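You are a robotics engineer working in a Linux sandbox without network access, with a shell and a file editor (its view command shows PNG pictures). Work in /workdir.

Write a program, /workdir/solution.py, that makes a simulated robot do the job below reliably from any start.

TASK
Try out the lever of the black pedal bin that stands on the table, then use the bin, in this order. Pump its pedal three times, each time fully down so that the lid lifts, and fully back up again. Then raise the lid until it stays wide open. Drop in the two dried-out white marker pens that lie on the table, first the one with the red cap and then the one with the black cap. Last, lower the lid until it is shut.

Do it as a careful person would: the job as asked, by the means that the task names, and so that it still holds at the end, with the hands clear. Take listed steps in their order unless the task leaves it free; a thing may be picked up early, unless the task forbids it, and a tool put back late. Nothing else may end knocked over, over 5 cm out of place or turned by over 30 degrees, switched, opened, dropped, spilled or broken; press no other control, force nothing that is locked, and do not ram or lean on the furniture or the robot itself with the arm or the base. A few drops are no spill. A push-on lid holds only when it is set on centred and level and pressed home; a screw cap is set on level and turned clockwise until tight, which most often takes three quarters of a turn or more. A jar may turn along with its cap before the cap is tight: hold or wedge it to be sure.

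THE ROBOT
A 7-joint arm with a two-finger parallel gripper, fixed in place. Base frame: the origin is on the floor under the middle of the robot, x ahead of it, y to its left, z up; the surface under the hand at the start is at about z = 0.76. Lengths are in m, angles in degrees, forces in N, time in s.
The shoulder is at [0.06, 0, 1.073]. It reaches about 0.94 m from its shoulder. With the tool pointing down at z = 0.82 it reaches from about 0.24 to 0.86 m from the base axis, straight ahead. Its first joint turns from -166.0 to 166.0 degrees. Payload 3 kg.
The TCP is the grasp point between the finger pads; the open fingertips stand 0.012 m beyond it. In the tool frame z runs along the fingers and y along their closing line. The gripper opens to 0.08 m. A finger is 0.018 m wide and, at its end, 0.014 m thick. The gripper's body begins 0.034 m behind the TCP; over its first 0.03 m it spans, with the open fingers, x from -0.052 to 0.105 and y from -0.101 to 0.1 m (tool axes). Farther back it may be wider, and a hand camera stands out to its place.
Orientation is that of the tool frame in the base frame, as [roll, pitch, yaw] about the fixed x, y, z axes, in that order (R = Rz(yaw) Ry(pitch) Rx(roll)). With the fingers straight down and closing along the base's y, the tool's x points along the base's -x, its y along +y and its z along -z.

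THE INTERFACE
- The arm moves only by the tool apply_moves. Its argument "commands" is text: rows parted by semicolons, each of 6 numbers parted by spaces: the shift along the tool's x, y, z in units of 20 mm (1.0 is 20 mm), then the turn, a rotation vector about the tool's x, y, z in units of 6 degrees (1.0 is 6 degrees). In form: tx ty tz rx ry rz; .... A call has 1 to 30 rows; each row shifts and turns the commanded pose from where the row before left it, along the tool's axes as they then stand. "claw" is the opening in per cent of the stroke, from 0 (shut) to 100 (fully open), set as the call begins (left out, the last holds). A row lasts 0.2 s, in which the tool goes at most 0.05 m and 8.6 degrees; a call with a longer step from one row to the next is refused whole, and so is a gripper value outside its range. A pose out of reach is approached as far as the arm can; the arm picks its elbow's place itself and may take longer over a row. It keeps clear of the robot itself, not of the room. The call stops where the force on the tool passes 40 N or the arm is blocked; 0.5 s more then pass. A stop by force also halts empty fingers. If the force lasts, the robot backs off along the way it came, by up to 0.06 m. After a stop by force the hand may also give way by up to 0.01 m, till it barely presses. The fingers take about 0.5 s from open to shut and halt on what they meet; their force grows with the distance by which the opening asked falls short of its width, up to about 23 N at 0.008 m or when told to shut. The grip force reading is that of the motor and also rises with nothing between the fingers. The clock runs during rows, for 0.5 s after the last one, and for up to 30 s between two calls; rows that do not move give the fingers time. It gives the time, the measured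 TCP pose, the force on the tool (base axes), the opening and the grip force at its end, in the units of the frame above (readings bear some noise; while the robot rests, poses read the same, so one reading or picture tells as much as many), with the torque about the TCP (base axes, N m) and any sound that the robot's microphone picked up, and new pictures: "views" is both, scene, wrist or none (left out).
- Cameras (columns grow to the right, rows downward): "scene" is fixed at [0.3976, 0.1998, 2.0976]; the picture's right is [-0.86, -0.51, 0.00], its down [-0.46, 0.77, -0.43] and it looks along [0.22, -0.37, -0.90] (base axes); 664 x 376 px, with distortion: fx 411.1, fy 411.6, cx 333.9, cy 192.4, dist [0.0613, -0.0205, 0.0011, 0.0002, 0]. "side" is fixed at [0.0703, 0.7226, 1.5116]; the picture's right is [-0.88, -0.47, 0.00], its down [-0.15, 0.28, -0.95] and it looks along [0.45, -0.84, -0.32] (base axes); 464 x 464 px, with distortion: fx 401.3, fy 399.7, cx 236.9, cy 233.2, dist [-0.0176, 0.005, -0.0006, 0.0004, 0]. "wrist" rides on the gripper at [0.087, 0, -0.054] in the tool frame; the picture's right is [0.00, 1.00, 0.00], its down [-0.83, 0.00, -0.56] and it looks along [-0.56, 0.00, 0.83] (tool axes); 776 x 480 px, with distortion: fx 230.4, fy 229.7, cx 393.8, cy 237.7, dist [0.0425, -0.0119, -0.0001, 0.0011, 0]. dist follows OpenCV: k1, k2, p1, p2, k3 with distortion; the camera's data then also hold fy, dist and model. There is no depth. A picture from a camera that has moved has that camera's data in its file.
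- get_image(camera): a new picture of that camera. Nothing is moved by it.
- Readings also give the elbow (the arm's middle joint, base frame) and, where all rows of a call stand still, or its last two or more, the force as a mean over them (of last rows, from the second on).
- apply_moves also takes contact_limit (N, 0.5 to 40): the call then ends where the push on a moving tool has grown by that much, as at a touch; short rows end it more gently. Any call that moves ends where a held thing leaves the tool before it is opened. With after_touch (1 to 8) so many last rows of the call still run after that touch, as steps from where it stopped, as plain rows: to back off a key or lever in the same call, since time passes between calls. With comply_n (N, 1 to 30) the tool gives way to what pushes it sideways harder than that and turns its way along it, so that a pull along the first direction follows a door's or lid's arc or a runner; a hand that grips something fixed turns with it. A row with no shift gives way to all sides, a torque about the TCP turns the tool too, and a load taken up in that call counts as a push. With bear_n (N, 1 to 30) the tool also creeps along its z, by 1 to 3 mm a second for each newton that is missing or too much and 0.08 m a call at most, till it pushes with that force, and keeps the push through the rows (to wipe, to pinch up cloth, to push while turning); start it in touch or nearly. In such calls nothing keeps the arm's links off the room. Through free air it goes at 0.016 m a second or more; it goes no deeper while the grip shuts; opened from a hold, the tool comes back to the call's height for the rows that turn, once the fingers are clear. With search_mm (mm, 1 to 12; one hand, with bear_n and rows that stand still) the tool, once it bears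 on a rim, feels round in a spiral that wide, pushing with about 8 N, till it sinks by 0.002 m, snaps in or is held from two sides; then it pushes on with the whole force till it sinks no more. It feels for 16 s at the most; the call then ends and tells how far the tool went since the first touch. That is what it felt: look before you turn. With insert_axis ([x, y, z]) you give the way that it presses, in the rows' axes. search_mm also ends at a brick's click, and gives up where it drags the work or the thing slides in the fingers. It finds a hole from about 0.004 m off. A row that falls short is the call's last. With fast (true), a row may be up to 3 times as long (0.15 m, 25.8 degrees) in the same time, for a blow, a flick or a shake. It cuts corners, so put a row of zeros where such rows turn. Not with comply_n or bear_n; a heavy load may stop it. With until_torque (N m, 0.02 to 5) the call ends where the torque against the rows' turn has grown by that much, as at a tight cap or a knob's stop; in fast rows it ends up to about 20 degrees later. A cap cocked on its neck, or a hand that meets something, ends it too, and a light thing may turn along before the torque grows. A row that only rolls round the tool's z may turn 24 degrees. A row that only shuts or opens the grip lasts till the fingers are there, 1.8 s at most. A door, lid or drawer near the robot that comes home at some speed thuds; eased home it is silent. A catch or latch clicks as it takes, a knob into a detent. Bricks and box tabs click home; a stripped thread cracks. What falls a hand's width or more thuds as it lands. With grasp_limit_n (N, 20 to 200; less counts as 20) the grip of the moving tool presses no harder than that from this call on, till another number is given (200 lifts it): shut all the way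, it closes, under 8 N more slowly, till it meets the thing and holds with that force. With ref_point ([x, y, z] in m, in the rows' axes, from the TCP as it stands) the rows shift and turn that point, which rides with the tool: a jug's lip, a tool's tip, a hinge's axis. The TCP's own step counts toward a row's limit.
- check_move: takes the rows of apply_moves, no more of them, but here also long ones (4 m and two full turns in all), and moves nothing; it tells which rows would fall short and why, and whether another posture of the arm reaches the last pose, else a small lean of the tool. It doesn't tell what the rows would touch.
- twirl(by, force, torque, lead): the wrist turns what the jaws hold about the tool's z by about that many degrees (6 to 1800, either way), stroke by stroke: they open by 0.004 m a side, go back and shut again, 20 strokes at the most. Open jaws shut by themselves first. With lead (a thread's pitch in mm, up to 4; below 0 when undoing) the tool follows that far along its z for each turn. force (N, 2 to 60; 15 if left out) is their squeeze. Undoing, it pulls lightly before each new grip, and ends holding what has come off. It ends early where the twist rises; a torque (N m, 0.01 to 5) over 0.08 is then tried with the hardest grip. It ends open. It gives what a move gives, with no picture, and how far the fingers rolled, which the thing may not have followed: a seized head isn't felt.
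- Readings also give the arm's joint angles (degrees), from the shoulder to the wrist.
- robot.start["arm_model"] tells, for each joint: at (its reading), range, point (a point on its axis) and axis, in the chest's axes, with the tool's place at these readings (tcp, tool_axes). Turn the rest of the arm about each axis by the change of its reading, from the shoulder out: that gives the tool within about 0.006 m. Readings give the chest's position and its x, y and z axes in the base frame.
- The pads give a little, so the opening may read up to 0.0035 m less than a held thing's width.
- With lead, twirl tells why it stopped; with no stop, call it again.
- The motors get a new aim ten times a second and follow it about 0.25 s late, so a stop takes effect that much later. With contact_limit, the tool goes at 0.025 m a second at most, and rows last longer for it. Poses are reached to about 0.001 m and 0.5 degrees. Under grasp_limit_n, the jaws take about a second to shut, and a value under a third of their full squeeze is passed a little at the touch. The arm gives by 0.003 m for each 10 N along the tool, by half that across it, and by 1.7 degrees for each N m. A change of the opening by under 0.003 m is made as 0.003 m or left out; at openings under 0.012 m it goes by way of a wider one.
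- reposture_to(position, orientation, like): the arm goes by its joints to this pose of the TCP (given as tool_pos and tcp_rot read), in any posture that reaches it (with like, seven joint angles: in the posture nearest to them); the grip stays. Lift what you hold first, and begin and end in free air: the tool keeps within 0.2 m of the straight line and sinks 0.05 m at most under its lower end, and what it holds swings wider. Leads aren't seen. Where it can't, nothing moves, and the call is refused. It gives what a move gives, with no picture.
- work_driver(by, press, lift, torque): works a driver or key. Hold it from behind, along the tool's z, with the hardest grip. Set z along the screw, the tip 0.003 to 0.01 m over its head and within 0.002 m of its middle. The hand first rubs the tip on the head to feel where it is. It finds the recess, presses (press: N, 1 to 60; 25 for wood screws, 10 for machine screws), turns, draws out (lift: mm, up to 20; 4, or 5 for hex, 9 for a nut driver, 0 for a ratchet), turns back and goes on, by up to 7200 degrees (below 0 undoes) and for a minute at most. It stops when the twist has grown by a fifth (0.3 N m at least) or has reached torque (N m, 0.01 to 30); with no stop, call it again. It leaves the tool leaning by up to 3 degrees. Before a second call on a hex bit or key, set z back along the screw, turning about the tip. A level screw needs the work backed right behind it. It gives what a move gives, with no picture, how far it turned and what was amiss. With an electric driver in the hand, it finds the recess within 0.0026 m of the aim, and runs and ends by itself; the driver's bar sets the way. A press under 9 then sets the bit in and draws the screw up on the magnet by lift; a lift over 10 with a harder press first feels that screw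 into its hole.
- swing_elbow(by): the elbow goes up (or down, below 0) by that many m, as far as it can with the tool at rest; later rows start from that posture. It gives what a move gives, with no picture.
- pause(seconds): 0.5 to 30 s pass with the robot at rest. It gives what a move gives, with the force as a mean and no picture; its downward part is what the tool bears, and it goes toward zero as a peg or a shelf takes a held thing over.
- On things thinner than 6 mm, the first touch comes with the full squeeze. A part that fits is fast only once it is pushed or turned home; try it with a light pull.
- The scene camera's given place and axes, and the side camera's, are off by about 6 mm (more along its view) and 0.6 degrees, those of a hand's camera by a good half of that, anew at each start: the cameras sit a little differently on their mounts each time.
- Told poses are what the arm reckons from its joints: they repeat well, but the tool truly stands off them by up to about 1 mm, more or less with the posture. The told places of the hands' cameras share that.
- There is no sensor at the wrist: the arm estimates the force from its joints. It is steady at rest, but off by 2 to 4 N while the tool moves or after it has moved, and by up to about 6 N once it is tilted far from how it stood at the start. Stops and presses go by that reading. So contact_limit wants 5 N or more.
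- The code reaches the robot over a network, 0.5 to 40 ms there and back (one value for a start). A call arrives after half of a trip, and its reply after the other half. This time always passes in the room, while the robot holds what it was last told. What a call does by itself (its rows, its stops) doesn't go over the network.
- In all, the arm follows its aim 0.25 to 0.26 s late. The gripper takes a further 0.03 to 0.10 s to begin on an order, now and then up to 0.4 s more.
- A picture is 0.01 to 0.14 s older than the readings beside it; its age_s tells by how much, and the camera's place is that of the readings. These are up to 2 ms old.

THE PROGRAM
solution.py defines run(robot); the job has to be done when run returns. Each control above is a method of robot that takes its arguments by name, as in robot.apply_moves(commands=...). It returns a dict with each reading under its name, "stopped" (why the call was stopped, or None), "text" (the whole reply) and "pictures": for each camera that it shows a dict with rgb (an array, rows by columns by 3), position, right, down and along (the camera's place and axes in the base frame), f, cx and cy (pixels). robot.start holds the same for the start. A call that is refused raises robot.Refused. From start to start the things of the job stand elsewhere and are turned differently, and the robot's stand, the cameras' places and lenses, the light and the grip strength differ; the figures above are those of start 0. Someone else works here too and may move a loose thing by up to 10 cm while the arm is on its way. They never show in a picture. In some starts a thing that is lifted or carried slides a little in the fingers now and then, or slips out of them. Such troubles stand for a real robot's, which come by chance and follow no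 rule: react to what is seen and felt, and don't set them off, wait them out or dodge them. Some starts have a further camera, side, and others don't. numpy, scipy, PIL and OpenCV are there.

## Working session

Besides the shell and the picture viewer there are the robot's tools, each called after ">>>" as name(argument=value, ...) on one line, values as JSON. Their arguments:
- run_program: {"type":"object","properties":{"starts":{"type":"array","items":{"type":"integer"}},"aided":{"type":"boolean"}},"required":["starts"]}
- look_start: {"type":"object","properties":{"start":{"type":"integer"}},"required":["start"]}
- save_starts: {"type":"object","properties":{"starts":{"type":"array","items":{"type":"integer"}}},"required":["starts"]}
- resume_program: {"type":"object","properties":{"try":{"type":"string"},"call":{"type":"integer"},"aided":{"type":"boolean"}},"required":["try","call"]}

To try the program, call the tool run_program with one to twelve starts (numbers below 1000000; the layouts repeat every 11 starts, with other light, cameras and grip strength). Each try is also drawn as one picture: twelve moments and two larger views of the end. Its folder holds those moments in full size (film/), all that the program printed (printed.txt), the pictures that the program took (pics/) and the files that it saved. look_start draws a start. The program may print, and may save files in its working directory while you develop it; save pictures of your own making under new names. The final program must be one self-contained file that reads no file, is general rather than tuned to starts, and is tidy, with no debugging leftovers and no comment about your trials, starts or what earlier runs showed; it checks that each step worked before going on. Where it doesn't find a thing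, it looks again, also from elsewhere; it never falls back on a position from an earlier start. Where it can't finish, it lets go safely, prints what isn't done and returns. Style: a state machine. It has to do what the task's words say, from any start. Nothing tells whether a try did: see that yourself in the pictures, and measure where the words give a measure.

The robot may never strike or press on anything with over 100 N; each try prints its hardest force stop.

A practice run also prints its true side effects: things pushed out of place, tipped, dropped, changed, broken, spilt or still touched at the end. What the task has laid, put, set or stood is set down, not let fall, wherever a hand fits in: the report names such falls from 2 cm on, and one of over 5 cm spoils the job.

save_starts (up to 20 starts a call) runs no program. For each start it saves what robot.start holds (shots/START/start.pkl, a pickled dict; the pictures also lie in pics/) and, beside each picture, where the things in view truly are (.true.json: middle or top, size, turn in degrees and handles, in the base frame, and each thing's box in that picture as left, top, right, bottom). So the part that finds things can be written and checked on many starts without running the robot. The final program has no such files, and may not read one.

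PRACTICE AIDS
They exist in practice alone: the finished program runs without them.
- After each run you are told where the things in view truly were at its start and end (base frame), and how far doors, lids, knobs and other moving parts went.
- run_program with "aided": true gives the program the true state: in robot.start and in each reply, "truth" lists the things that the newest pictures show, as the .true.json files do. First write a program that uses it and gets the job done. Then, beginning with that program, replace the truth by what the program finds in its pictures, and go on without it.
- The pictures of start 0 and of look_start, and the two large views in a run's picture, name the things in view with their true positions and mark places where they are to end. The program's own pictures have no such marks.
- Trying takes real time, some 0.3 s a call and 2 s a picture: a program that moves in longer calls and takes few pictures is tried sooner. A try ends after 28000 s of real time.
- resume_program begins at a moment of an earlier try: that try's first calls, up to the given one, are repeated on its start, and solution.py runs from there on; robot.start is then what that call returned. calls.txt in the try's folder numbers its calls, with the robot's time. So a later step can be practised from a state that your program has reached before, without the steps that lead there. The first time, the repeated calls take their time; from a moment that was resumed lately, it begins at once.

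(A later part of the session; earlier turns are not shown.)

View /workdir/view/wr0.png

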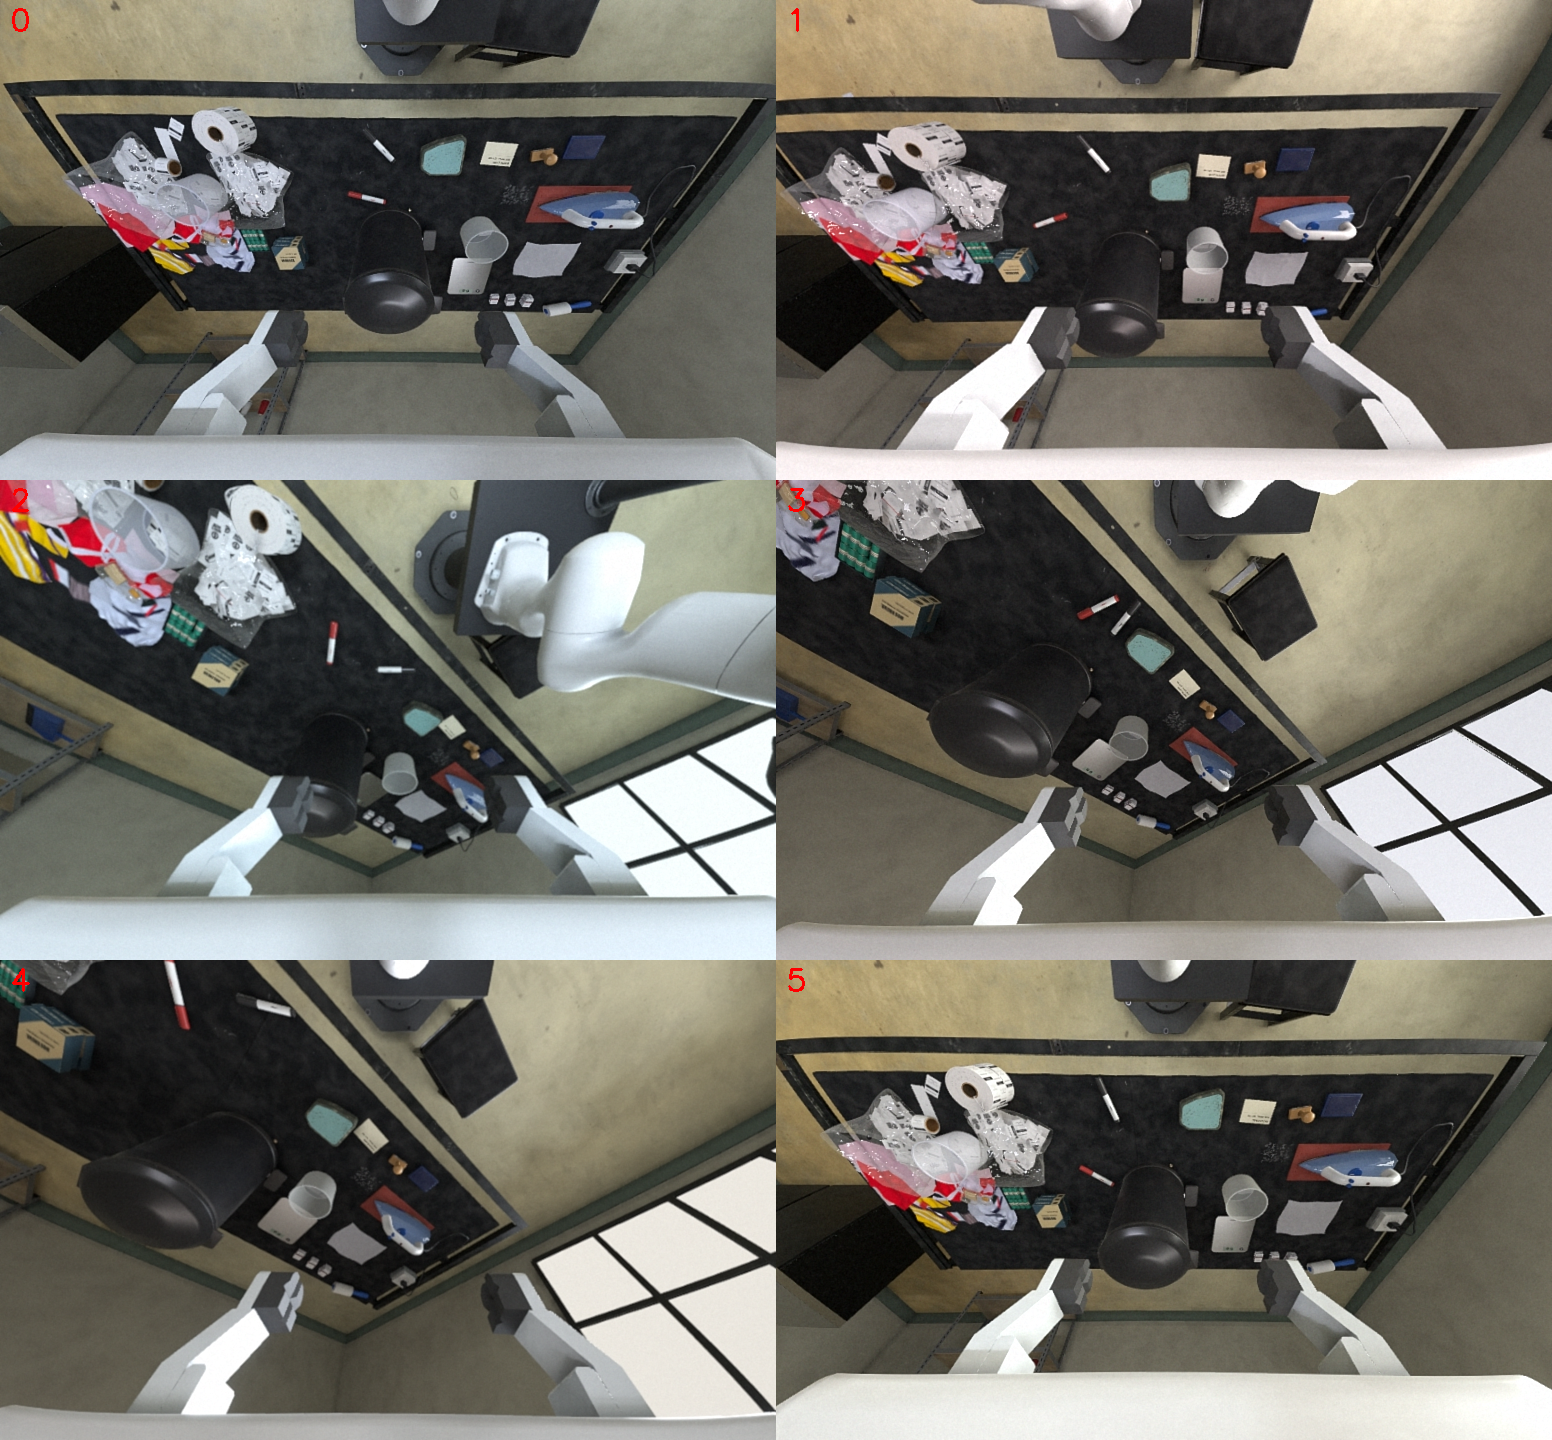

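View /workdir/view/sc.png

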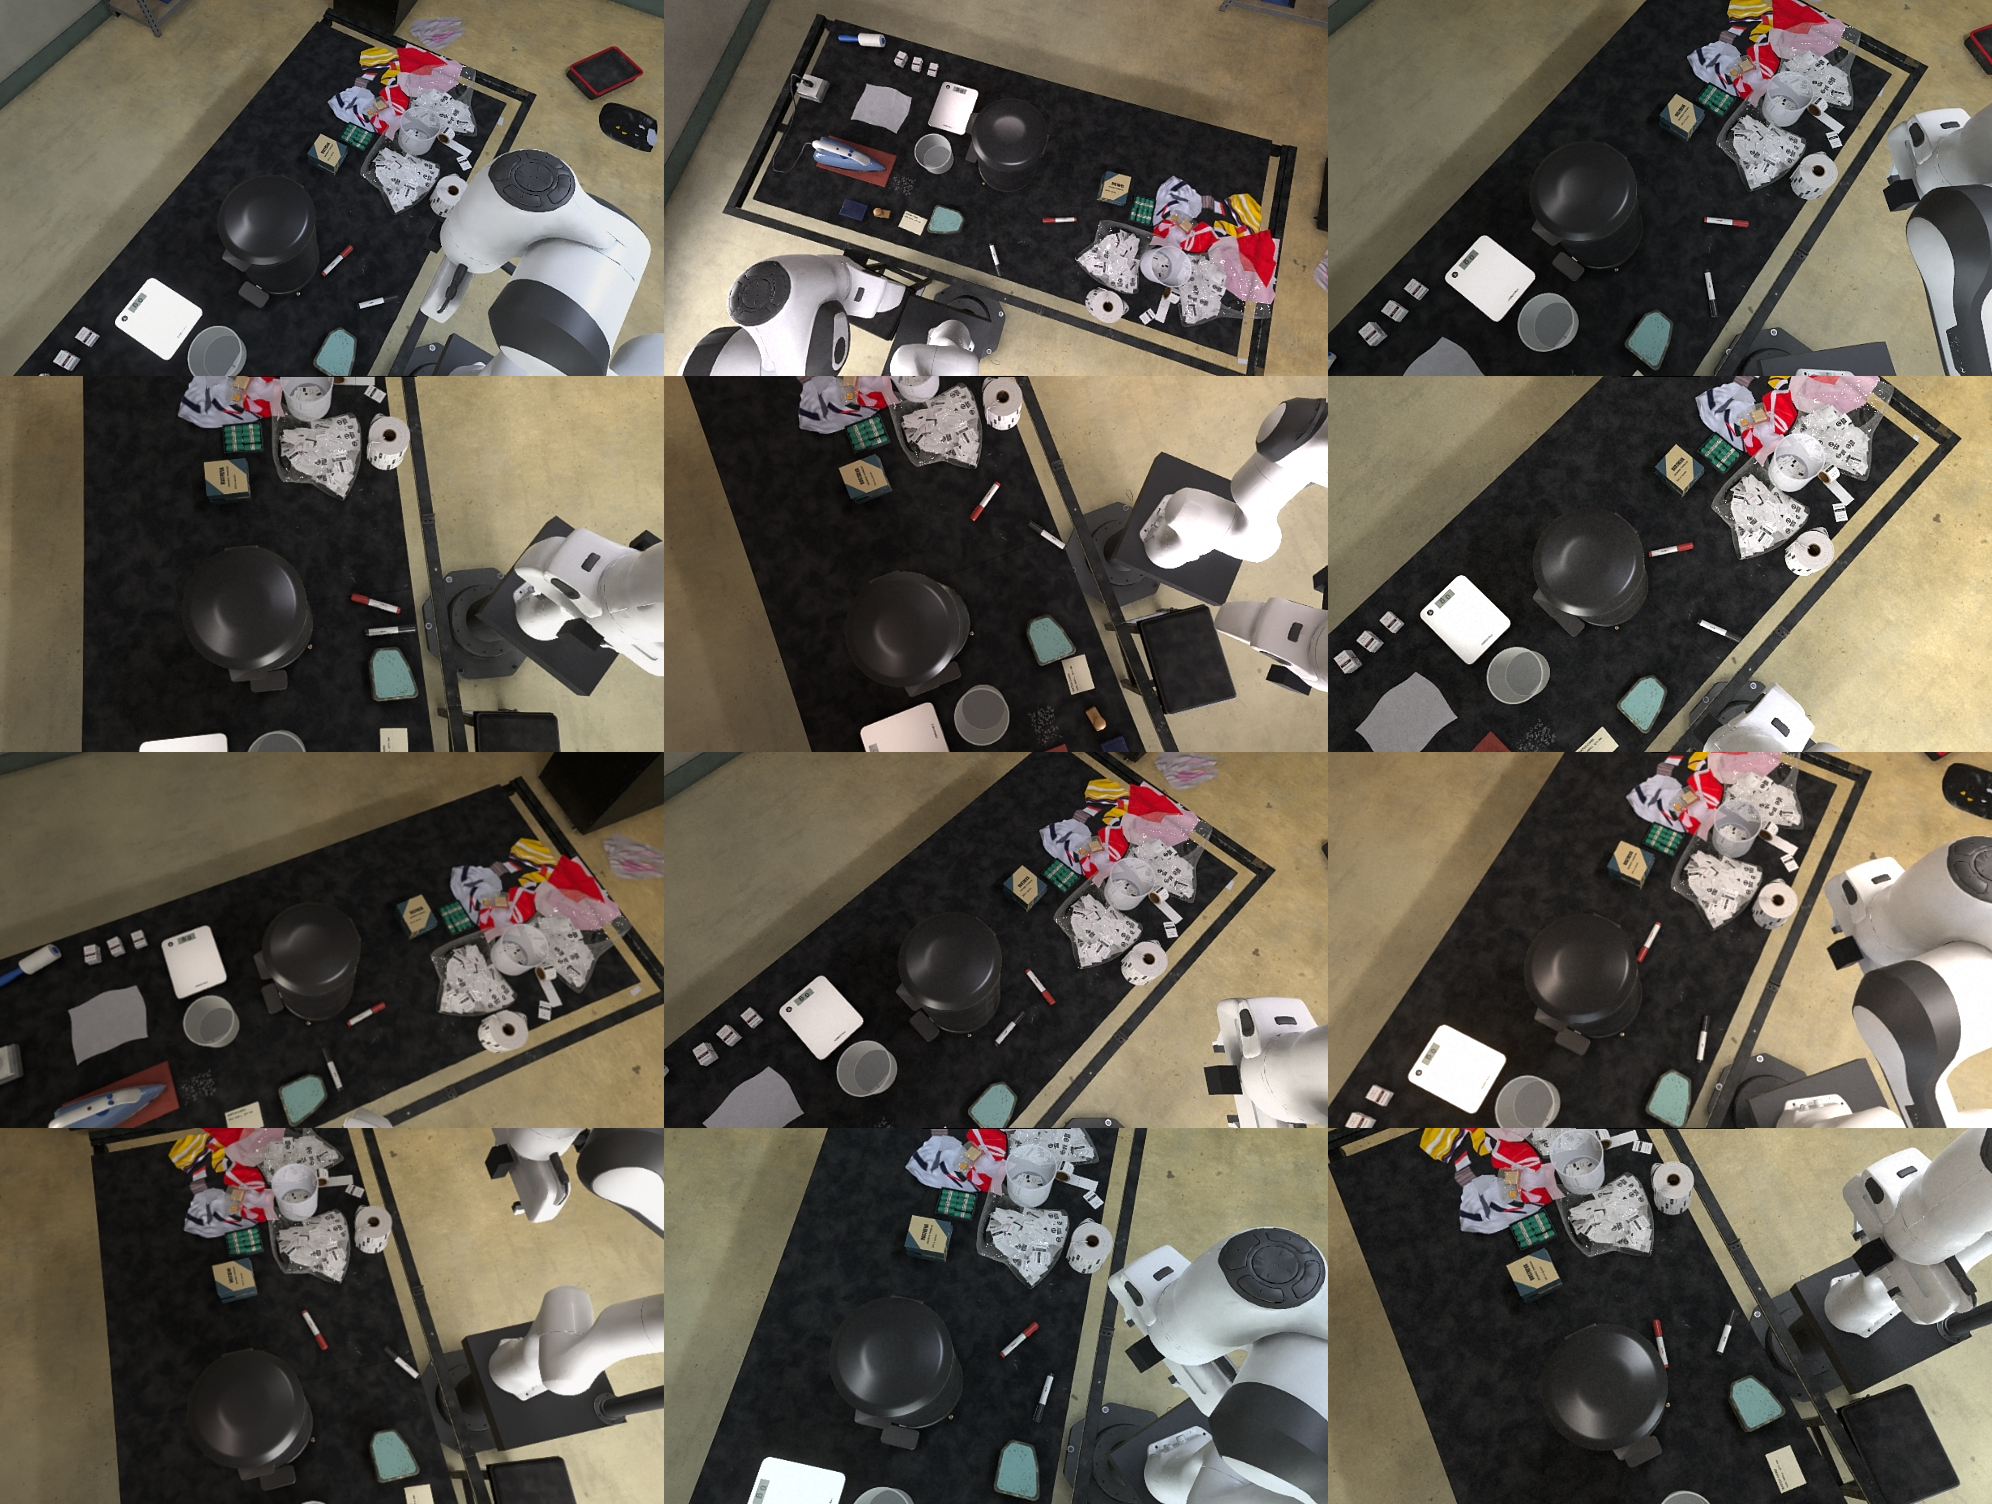

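View /workdir/view/sd.png

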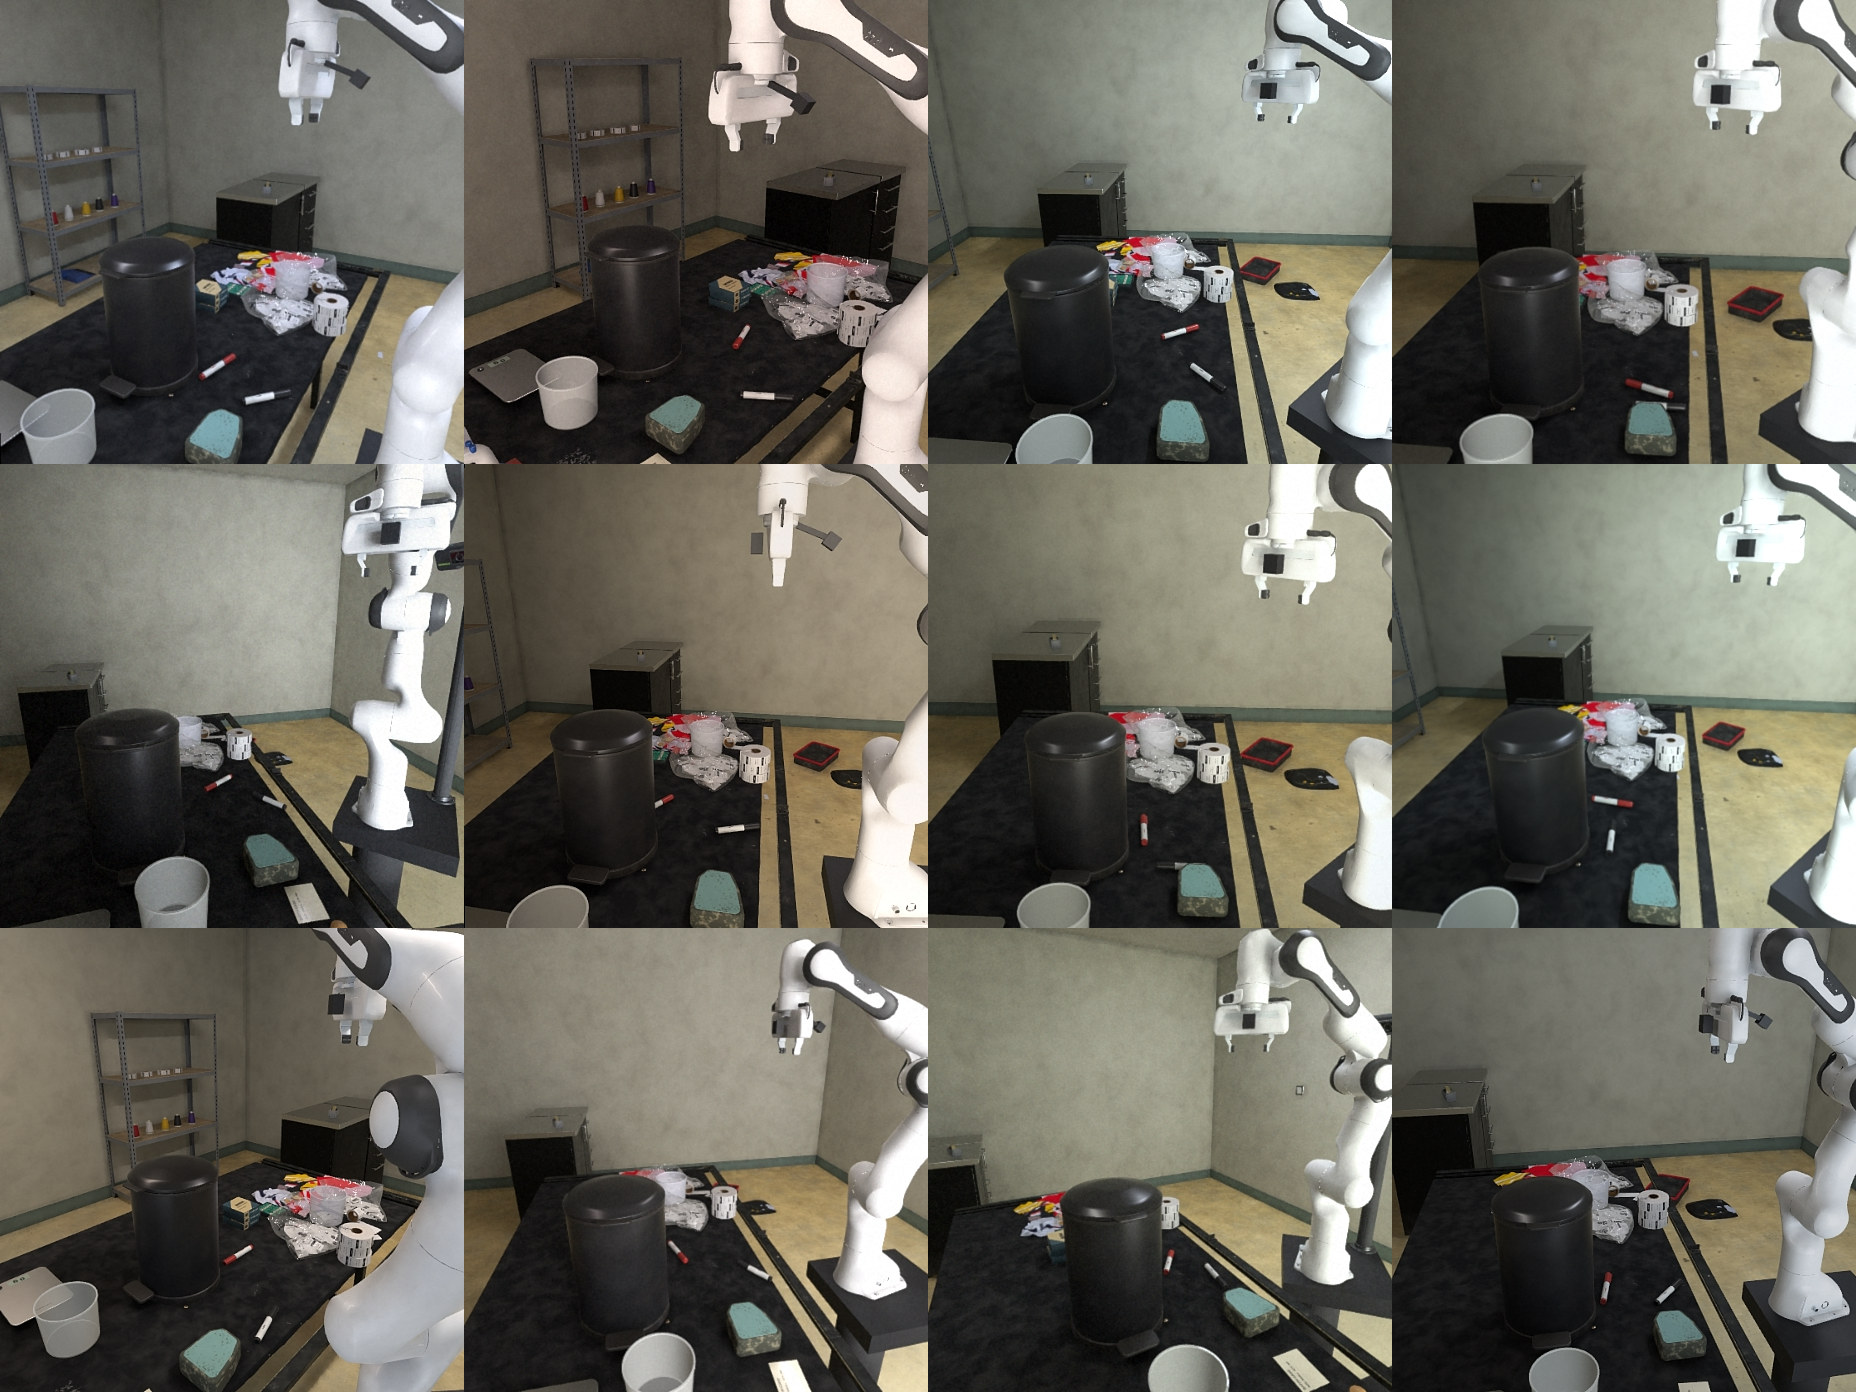

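```bash
cd /workdir; python3 -c "
import cv2,numpy as np,json
def crop(i,cam,S=480):
    im=cv2.imread(f'shots/{i}/pics/000_{cam}.png')
    t=json.load(open(f'shots/{i}/pics/000_{cam}.true.json'))['things']
    b=np.array([o['box'] for o in t if 'pedal' in o['name']])
    l,tp,r,bt=b[:,0].min(),b[:,1].min(),b[:,2].max(),b[:,3].max()
    c=((l+r)/2,(tp+bt)/2); h=max(r-l,bt-tp)/2*1.15
    s=S/2/h
    M=np.array([[s,0,S/2-s*c[0]],[0,s,S/2-s*c[1]]])
    o=cv2.warpAffine(im,M,(S,S),flags=cv2.INTER_CUBIC)
    return (np.clip(o/255*2.5,0,1)**0.7*255).astype(np.uint8)
rows=[np.hstack([crop(i,c) for i in (0,4,5,10)]) for c in ('scene','side','wrist')]
cv2.imwrite('view/z.png',np.vstack(rows))
"
```

```text
(no output)
```

View /workdir/view/z.png

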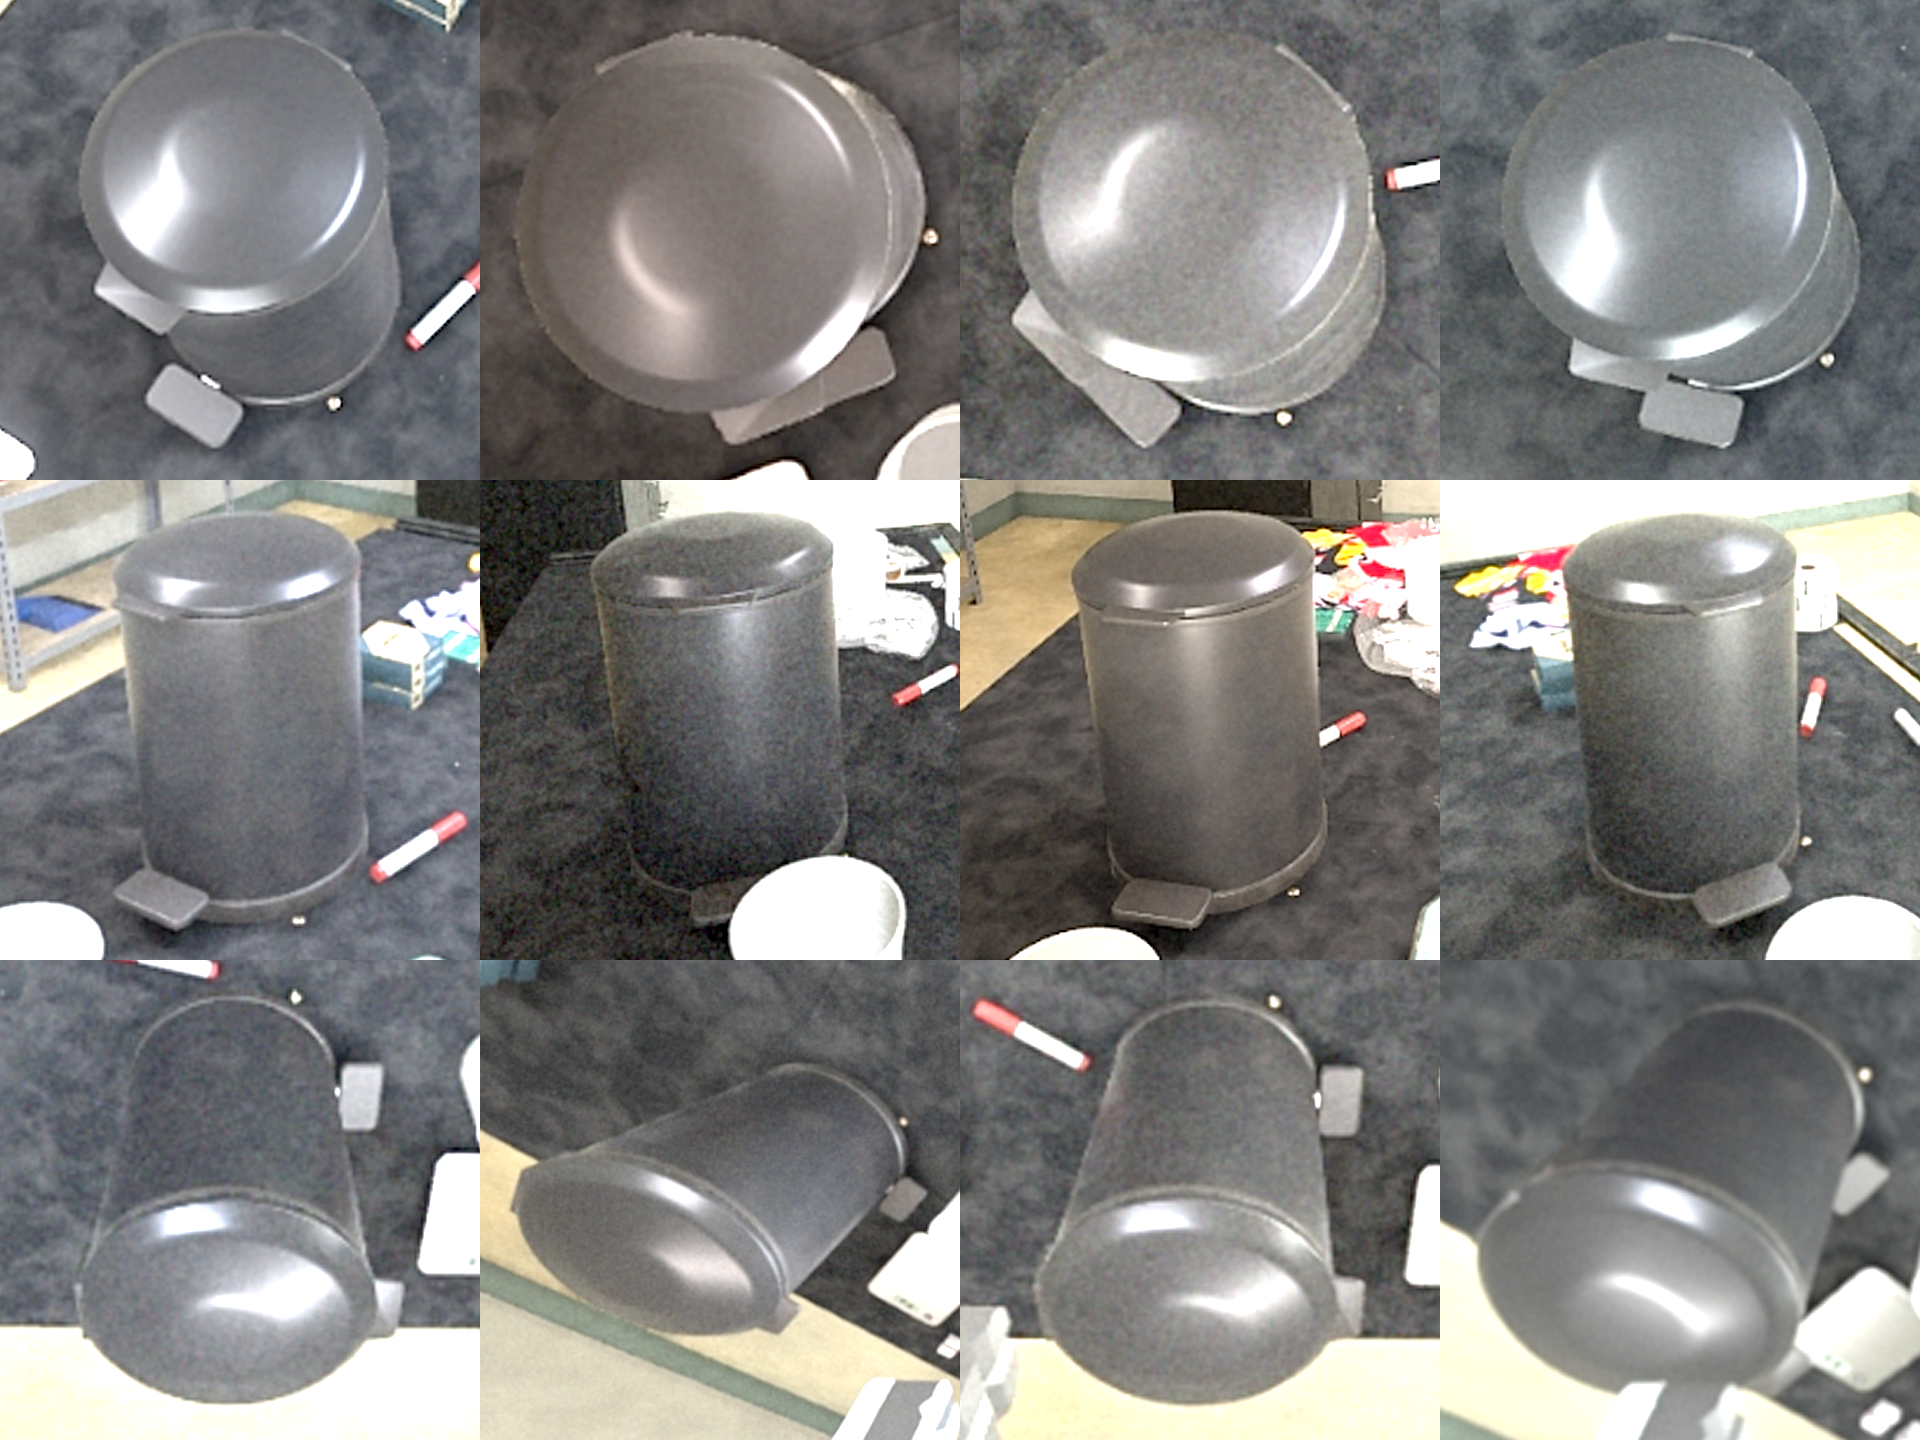

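```bash
cd /workdir; cat > dev/geo.py <<'EOF'
import numpy as np, cv2, json, pickle
def project(cam, P):
    P=np.asarray(P,float); d=P-np.asarray(cam['position'])
    x=d@np.asarray(cam['right']); y=d@np.asarray(cam['down']); z=d@np.asarray(cam['along'])
    z=np.where(z<1e-3,1e-3,z)
    x=x/z; y=y/z
    k1,k2,p1,p2,k3=cam['dist']; r2=np.minimum(x*x+y*y,4.5)
    g=1+k1*r2+k2*r2*r2+k3*r2**3
    xd=x*g+2*p1*x*y+p2*(r2+2*x*x); yd=y*g+p1*(r2+2*y*y)+2*p2*x*y
    return np.stack([cam['f']*xd+cam['cx'],cam['fy']*yd+cam['cy']],-1)
def ray(cam,uv):
    K=np.array([[cam['f'],0,cam['cx']],[0,cam['fy'],cam['cy']],[0,0,1]])
    n=cv2.undistortPoints(np.asarray(uv,float).reshape(-1,1,2),K,np.asarray(cam['dist'],float)).reshape(-1,2)
    return n[:,:1]*np.asarray(cam['right'])+n[:,1:]*np.asarray(cam['down'])+np.asarray(cam['along'])
def onplane(cam,uv,z):
    r=ray(cam,uv); p=np.asarray(cam['position'])
    return p+r*((z-p[2])/r[:,2])[:,None]
def load(i):
    s=pickle.load(open(f'/workdir/shots/{i}/start.pkl','rb'))
    t=json.load(open(f'/workdir/shots/{i}/pics/000_scene.true.json'))['things']
    return s,t
def binpose(t):
    b=[o for o in t if o['name']=='pedal bin'][0]
    return np.array(b['centre'][:2]), np.radians(b['yaw']-90)
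def topdown(cam,c,a,z,x0,x1,y0,y1,res):
    u=np.arange(x0,x1,res); v=np.arange(y1,y0,-res)
    U,V=np.meshgrid(u,v)
    P=np.stack([c[0]+U*np.cos(a)-V*np.sin(a),c[1]+U*np.sin(a)+V*np.cos(a),np.full_like(U,z)],-1)
    m=project(cam,P).astype(np.float32)
    return cv2.remap(cam['rgb'],m[...,0],m[...,1],cv2.INTER_CUBIC)
def boost(o,g=2.0): return (np.clip(o/255*g,0,1)**0.7*255).astype(np.uint8)
EOF
cd dev; python3 -c "
from geo import *
ims=[]
for i in range(12):
    s,t=load(i); c,a=binpose(t)
    R=np.array([[np.cos(a),-np.sin(a)],[np.sin(a),np.cos(a)]])
    print(i,'robot in bin frame',np.round(R.T@(-c),3),'dist',np.round(np.linalg.norm(c),3),'pens',[ (np.round(R.T@(np.array(o['centre'][:2])-c),3).tolist(), round(o['yaw']-np.degrees(a))) for o in t if o['name']=='marker pen'])
    im=boost(topdown(s['pictures']['scene'],c,a,0.76,-0.6,0.6,-0.3,0.7,0.0025),1.5)[...,::-1].copy()
    for g in np.arange(-0.6,0.8,0.1):
        for h in np.arange(-0.3,0.8,0.1):
            cv2.circle(im,(int((g+0.6)/0.0025),int((0.7-h)/0.0025)),1,(0,255,0),-1)
    cv2.circle(im,(240,280),50,(0,255,255),1)
    ims.append(im)
cv2.imwrite('../view/td.png',np.vstack([np.hstack(ims[k:k+4]) for k in range(0,12,4)]))
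"
```

```text
0 robot in bin frame [0.05  0.754] dist 0.756 pens [([-0.084, 0.166], -194), ([-0.034, 0.343], -226)]
1 robot in bin frame [0.002 0.8  ] dist 0.8 pens [([-0.275, 0.166], 380), ([-0.072, 0.401], 125)]
2 robot in bin frame [0.006 0.8  ] dist 0.8 pens [([-0.243, 0.297], 120), ([-0.036, 0.378], 45)]
3 robot in bin frame [-0.001  0.794] dist 0.794 pens [([-0.026, 0.299], -112), ([0.051, 0.331], 90)]
4 robot in bin frame [-0.008  0.8  ] dist 0.8 pens [([-0.281, 0.286], -56), ([-0.119, 0.424], -145)]
5 robot in bin frame [0.05  0.744] dist 0.746 pens [([-0.208, 0.071], 146), ([-0.126, 0.339], 109)]
6 robot in bin frame [0.05  0.791] dist 0.793 pens [([-0.111, 0.159], -174), ([0.054, 0.271], -90)]
7 robot in bin frame [0.049 0.816] dist 0.818 pens [([-0.192, 0.164], 81), ([-0.032, 0.186], -176)]
8 robot in bin frame [0.05  0.718] dist 0.719 pens [([-0.207, 0.056], 0), ([-0.02, 0.325], -164)]
9 robot in bin frame [0.007 0.8  ] dist 0.8 pens [([-0.24, 0.185], 17), ([-0.082, 0.417], -146)]
10 robot in bin frame [0.05  0.752] dist 0.753 pens [([-0.171, 0.247], -215), ([-0.03, 0.343], -6)]
11 robot in bin frame [0.05  0.754] dist 0.756 pens [([-0.084, 0.166], 166), ([-0.034, 0.343], 135)]
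```

View /workdir/view/td.png

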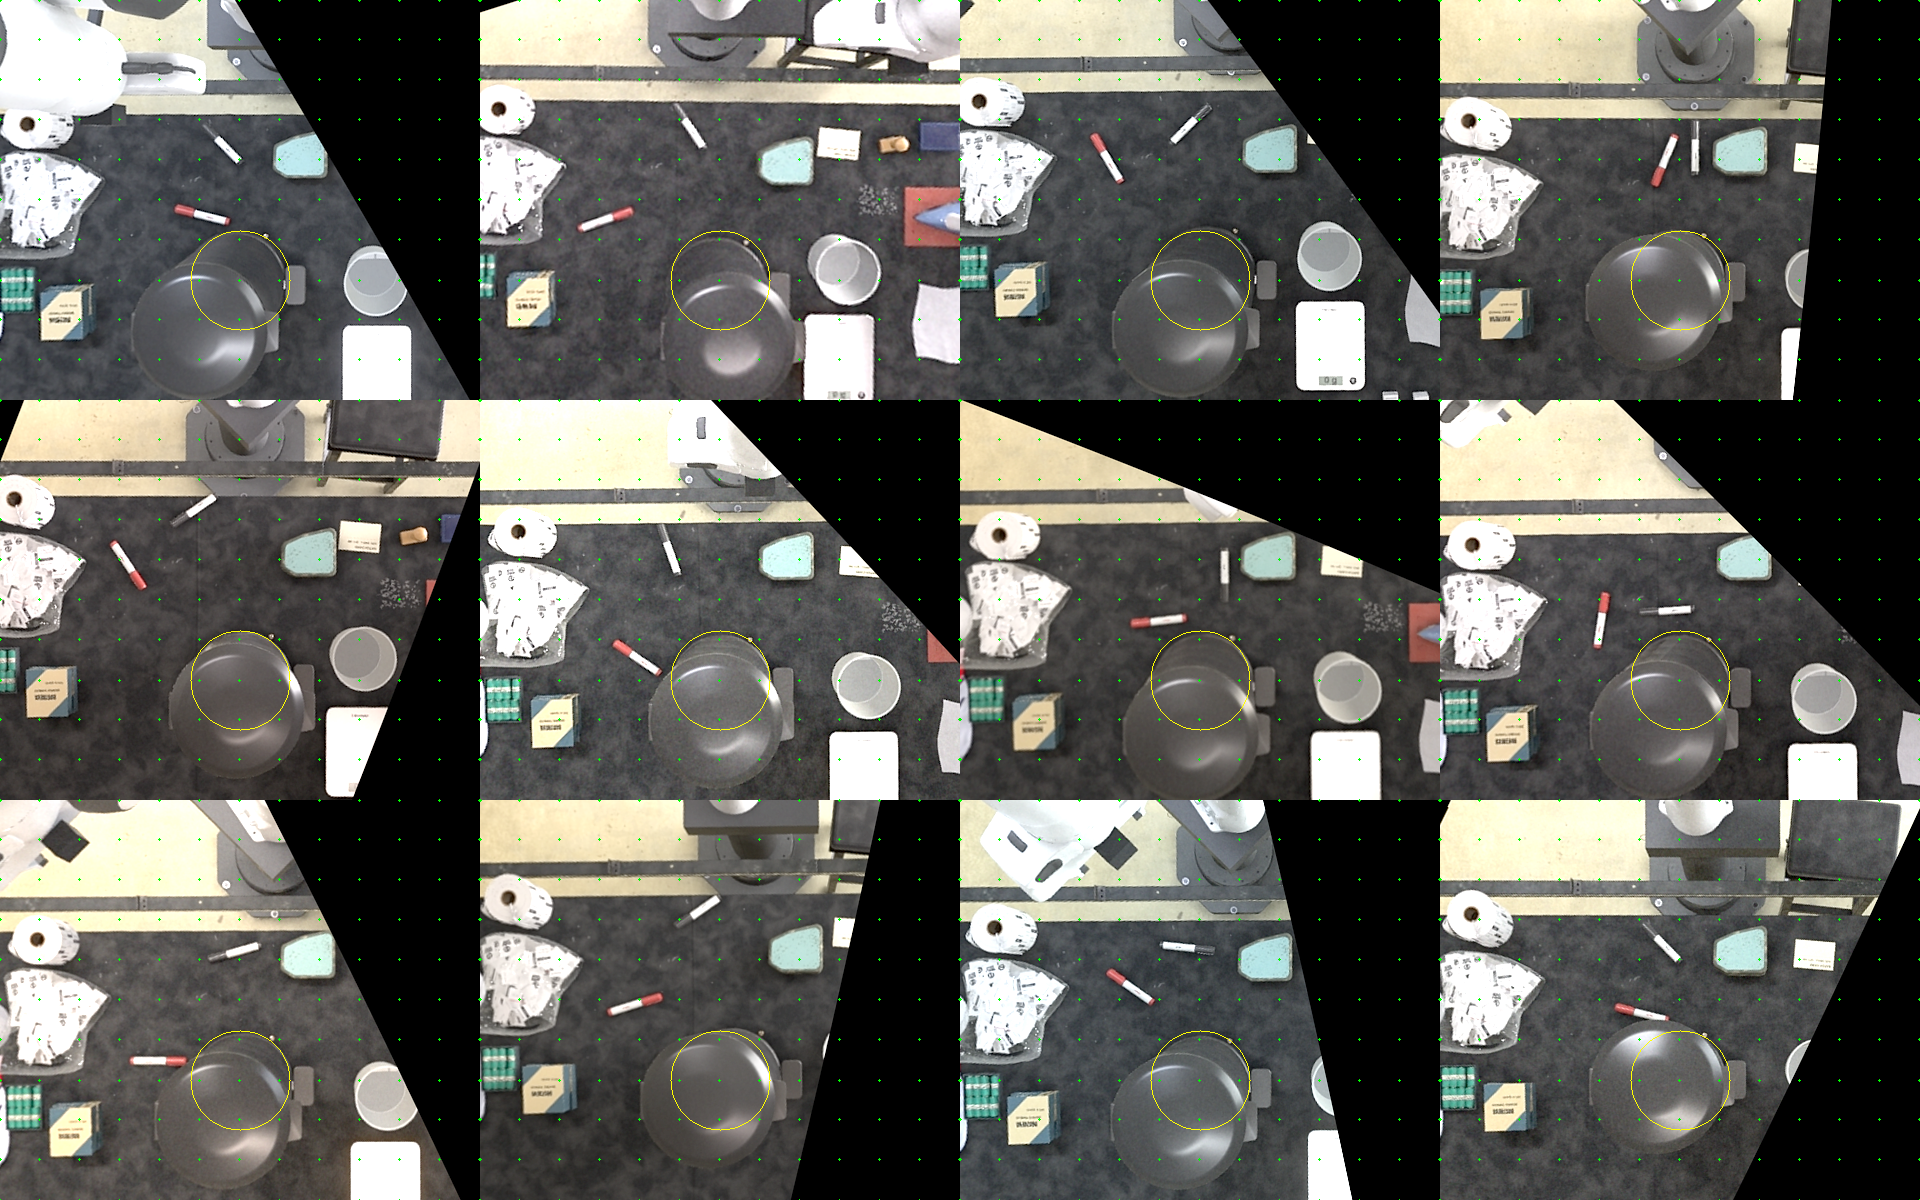

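```bash
cd /workdir; cat > dev/base.py <<'EOF'
import numpy as np, cv2, pickle
from scipy.spatial.transform import Rotation as Rot

def unit(v):
    v=np.asarray(v,float); return v/np.linalg.norm(v)
def rv(v): return Rot.from_rotvec(v).as_matrix()
def logr(R): return Rot.from_matrix(R).as_rotvec()
def frame(z,x):
    z=unit(z); x=np.asarray(x,float); x=unit(x-z*(x@z)); return np.column_stack([x,np.cross(z,x),z])
CAM_P=np.array([0.087,0,-0.054]); CAM_A=unit([-0.5623,0,0.827])
def look_pose(eye,target,xhint):
    a=unit(np.asarray(target)-np.asarray(eye))
    R=frame(a,xhint)@frame(CAM_A,[1,0,0]).T
    return np.asarray(eye)-R@CAM_P,R
class Kin:
    def __init__(s,start):
        m=start['arm_model']; s.at=np.radians(m['at']); s.lim=np.radians(m['range'])
        C=np.array(start['chest axes']).T; o=np.array(start['chest position'])
        s.pt=np.array(m['point'])@C.T+o; s.ax=np.array([unit(a) for a in m['axis']])@C.T
        s.tcp=C@np.array(m['tcp'])+o; s.R0=C@np.array(m['tool_axes']).T
    def fk(s,q):
        R=np.eye(3); t=np.zeros(3); pts=[]; axs=[]; T=[]
        for i in range(7):
            pts.append(R@s.pt[i]+t); axs.append(R@s.ax[i])
            Ri=rv(s.ax[i]*(q[i]-s.at[i])); t=t+R@(s.pt[i]-Ri@s.pt[i]); R=R@Ri; T.append((R,t))
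        return R@s.tcp+t,R@s.R0,np.array(pts),np.array(axs),T
    def ik(s,p,R,q,n=60):
        q=q.copy()
        for k in range(n):
            pp,RR,pts,axs,_=s.fk(q)
            e=np.r_[p-pp,0.3*logr(R@RR.T)]
            if np.linalg.norm(e)<3e-4: break
            J=np.vstack([np.cross(axs,pp-pts).T,0.3*axs.T])
            dq=J.T@np.linalg.solve(J@J.T+4e-4*np.eye(6),e)
            q=np.clip(q+dq*min(1,0.25/np.abs(dq).max()),s.lim[:,0],s.lim[:,1])
        return q,np.linalg.norm(e)
class Arm:
    def __init__(s,robot):
        s.robot=robot; s.r=robot.start; s.log=[]
    def pose(s):
        return np.array(s.r['tool_pos']),Rot.from_euler('xyz',s.r['tcp_rot'],degrees=True).as_matrix()
    def rows(s,way,step=0.04,turn=8):
        p,R=s.pose(); out=[]
        for p1,R1 in way:
            w=logr(R.T@R1); n=int(max(1,np.ceil(max(np.linalg.norm(p1-p)/step,np.degrees(np.linalg.norm(w))/turn))))
            d=(p1-p)/n
            for k in range(n):
                out.append(np.r_[R.T@d/0.02,np.degrees(w/n)/6]); R=R@rv(w/n)
            p=p1
        return out
    def send(s,rows,**kw):
        s.r=s.robot.apply_moves(commands='; '.join(' '.join('%.4f'%v for v in r) for r in rows),**kw)
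        s.log.append({k:v for k,v in s.r.items() if k!='pictures'})
        return s.r
    def go(s,p,R,step=0.04,turn=8,**kw):
        rows=s.rows([(np.asarray(p,float),R)],step,turn)
        while len(rows)>30:
            s.send(rows[:30]); rows=s.rows([(np.asarray(p,float),R)],step,turn)
        return s.send(rows,**kw)
    def show(s,tag=''):
        r=s.r; print(tag,'t',r['time'],'p',r['tool_pos'],'rot',r['tcp_rot'],'F',r['force'],'w',r['width'],'q',r['joint angles'],'stop',r['stopped'])
def truthbin(start):
    t=start['truth']; t=t['things'] if isinstance(t,dict) else t
    b=[o for o in t if o['name']=='pedal bin'][0]
    a=np.radians(b['yaw']-90)
    return np.array([b['centre'][0],b['centre'][1],0.76]),rv([0,0,a])
EOF
cat > dev/ex1.py <<'EOF'
def run(robot):
    A=Arm(robot); print(robot.start.get('truth'))
    c,B=truthbin(robot.start); W=lambda *v: c+B@np.array(v,float)
    views=[((0.05,0.25,0.65),(0.03,0,0.3)),((0.14,0.16,0.56),(0.1,0,0.35)),((0.15,0.06,0.52),(0.13,0,0.35)),((0.28,0.18,0.42),(0.12,0,0.33)),((0.26,0.25,0.35),(0.12,0.0,0.35)),((0.24,0.22,0.26),(0.15,0,0.04)),((0.1,0.4,0.36),(0,0,0.3)),((-0.15,0.25,0.52),(-0.12,0,0.35))]
    for i,(e,t) in enumerate(views):
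        p,R=look_pose(W(*e),W(*t),B@np.array([0,1,-0.3]) if i not in (3,4,6) else B@np.array([0,0,-1.]))
        if i==7: A.go(W(0,0.4,0.55),R)
        r=A.go(p,R,views='both'); A.show(i); print('  want',p.round(4))
        if i==0: print(r['text']); print(r.keys())
        robot.get_image(camera='side')
    pickle.dump(A.log,open('log.pkl','wb'))
EOF
cat dev/base.py dev/ex1.py > solution.py; cd dev; python3 -c "
from geo import *; from base import *
s,t=load(0); K=Kin(s); s['truth']=t
c,B=truthbin(s); W=lambda *v: c+B@np.array(v,float)
q=K.at
views=[((0.05,0.25,0.65),(0.03,0,0.3)),((0.14,0.16,0.56),(0.1,0,0.35)),((0.15,0.06,0.52),(0.13,0,0.35)),((0.28,0.18,0.42),(0.12,0,0.33)),((0.26,0.25,0.35),(0.12,0.0,0.35)),((0.24,0.22,0.26),(0.15,0,0.04)),((0.1,0.4,0.36),(0,0,0.3)),((-0.15,0.25,0.52),(-0.12,0,0.35))]
for i,(e,t) in enumerate(views):
    p,R=look_pose(W(*e),W(*t),B@np.array([0,1,-0.3]) if i not in (3,4,6) else B@np.array([0,0,-1.]))
    q,err=K.ik(p,R,q); print(np.degrees(q).round(),round(err,4),(B.T@(p-c)).round(3),(B.T@R[:,2]).round(2), (B.T@(K.fk(q)[2][4]-c)).round(2))
"
```

```text
[  0.   1.   0.  75.  -3. 103.   1.] 0.0001 [0.046 0.162 0.598] [-0.05 -0.02 -1.  ] [0.06 0.25 0.8 ]
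[  6.  15.   5.  70. -11.  94.  13.] 0.0001 [0.128 0.071 0.511] [-0.16 -0.05 -0.99] [0.14 0.17 0.71]
[ 10.  50.  -4.  23.  -1. 120.   9.] 0.0425 [ 0.14  -0.01   0.446] [-0.09  0.26 -0.96] [0.14 0.07 0.65]
[ 10.  99. -24.   6. -28. 169.  34.] 0.7017 [0.212 0.104 0.426] [-0.38 -0.43 -0.82] [0.15 0.01 0.17]
[  4.  99. -26.   6. -49. 170.   8.] 0.804 [0.214 0.168 0.392] [-0.4  -0.72 -0.56] [0.08 0.   0.17]
[ 23.  99.  -5.   6. -35. 156.  -2.] 0.4771 [0.22  0.126 0.224] [-0.31 -0.15 -0.94] [0.32 0.06 0.16]
[ -1.  99.  -7.   6. -59. 179. -34.] 0.8276 [0.076 0.304 0.388] [-0.18 -0.72 -0.68] [0.03 0.   0.16]
[ -5.  96.  16.   6. -40. 173. -51.] 0.7234 [-0.144  0.149  0.502] [ 0.13 -0.36 -0.92] [ 0.  -0.   0.2]
```

```bash
cd /workdir/dev; sed -i 's/s.lim=np.radians(m\[.range.\])/s.lim=np.radians(m["range"]); s.lim[3,0]=np.radians(28)/' base.py
cat > ex1.py <<'EOF'
UP=(0,1,-0.3); DN=(0,0,-1.); 
VIEWS=[((0.05,0.25,0.65),(0.03,0,0.3),UP),((0.14,0.16,0.56),(0.1,0,0.35),UP),((0.16,0.12,0.5),(0.13,0,0.35),UP),((0.28,0.2,0.42),(0.12,0,0.33),DN),((0.26,0.25,0.35),(0.12,0.0,0.35),DN),((0.24,0.22,0.26),(0.15,0,0.04),UP),((0.1,0.4,0.36),(0,0,0.3),DN),((-0.15,0.25,0.52),(-0.12,0,0.35),UP)]
def run(robot):
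    A=Arm(robot); print(robot.start.get('truth'))
    c,B=truthbin(robot.start); W=lambda *v: c+B@np.array(v,float)
    for i,(e,t,h) in enumerate(VIEWS):
        p,R=look_pose(W(*e),W(*t),B@np.array(h))
        if i==7: A.go(W(0,0.35,0.55),R)
        r=A.go(p,R,views='both'); A.show(i); print('  want',p.round(4))
        if i==0: print(r['text']); print(r.keys())
        robot.get_image(camera='side')
    pickle.dump(A.log,open('log.pkl','wb'))
EOF
python3 -c "
from geo import *; from base import *; from ex1 import VIEWS
s,t=load(0); K=Kin(s); s['truth']=t
c,B=truthbin(s); W=lambda *v: c+B@np.array(v,float)
q=K.at
for i,(e,t,h) in enumerate(VIEWS):
    p,R=look_pose(W(*e),W(*t),B@np.array(h))
    q,err=K.ik(p,R,q); print(np.degrees(q).round(),round(err,4),(B.T@(p-c)).round(3),(B.T@R[:,2]).round(2), (B.T@(K.fk(q)[2][4]-c)).round(2))
"; cat base.py ex1.py > ../solution.py
```

```text
[  0.   1.   0.  75.  -3. 103.   1.] 0.0001 [0.046 0.162 0.598] [-0.05 -0.02 -1.  ] [0.06 0.25 0.8 ]
[  6.  15.   5.  70. -11.  94.  13.] 0.0001 [0.128 0.071 0.511] [-0.16 -0.05 -0.99] [0.14 0.17 0.71]
[  7.  21.   6.  70. -12.  87.  15.] 0.0002 [0.148 0.03  0.453] [-0.16 -0.07 -0.98] [0.16 0.13 0.65]
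[ 15.  -4.   9. 113. -38.  58.  79.] 0.0 [0.216 0.12  0.428] [-0.37 -0.46 -0.8 ] [0.23 0.28 0.58]
[ 13. -14.  12. 133. -67.  44.  99.] 0.0002 [0.214 0.168 0.392] [-0.4  -0.72 -0.56] [0.22 0.35 0.52]
[ 15.  13.   6. 116. -28.  53.  42.] 0.0003 [0.22  0.126 0.224] [-0.31 -0.15 -0.94] [0.23 0.23 0.43]
[  7. -51.  -4. 166. -42.  24.  50.] 0.0 [0.076 0.304 0.388] [-0.18 -0.72 -0.68] [0.06 0.51 0.49]
[ 48. -18. -62. 105.  -4.  65. -16.] 0.0002 [-0.144  0.149  0.502] [ 0.13 -0.36 -0.92] [-0.15  0.3   0.67]
```

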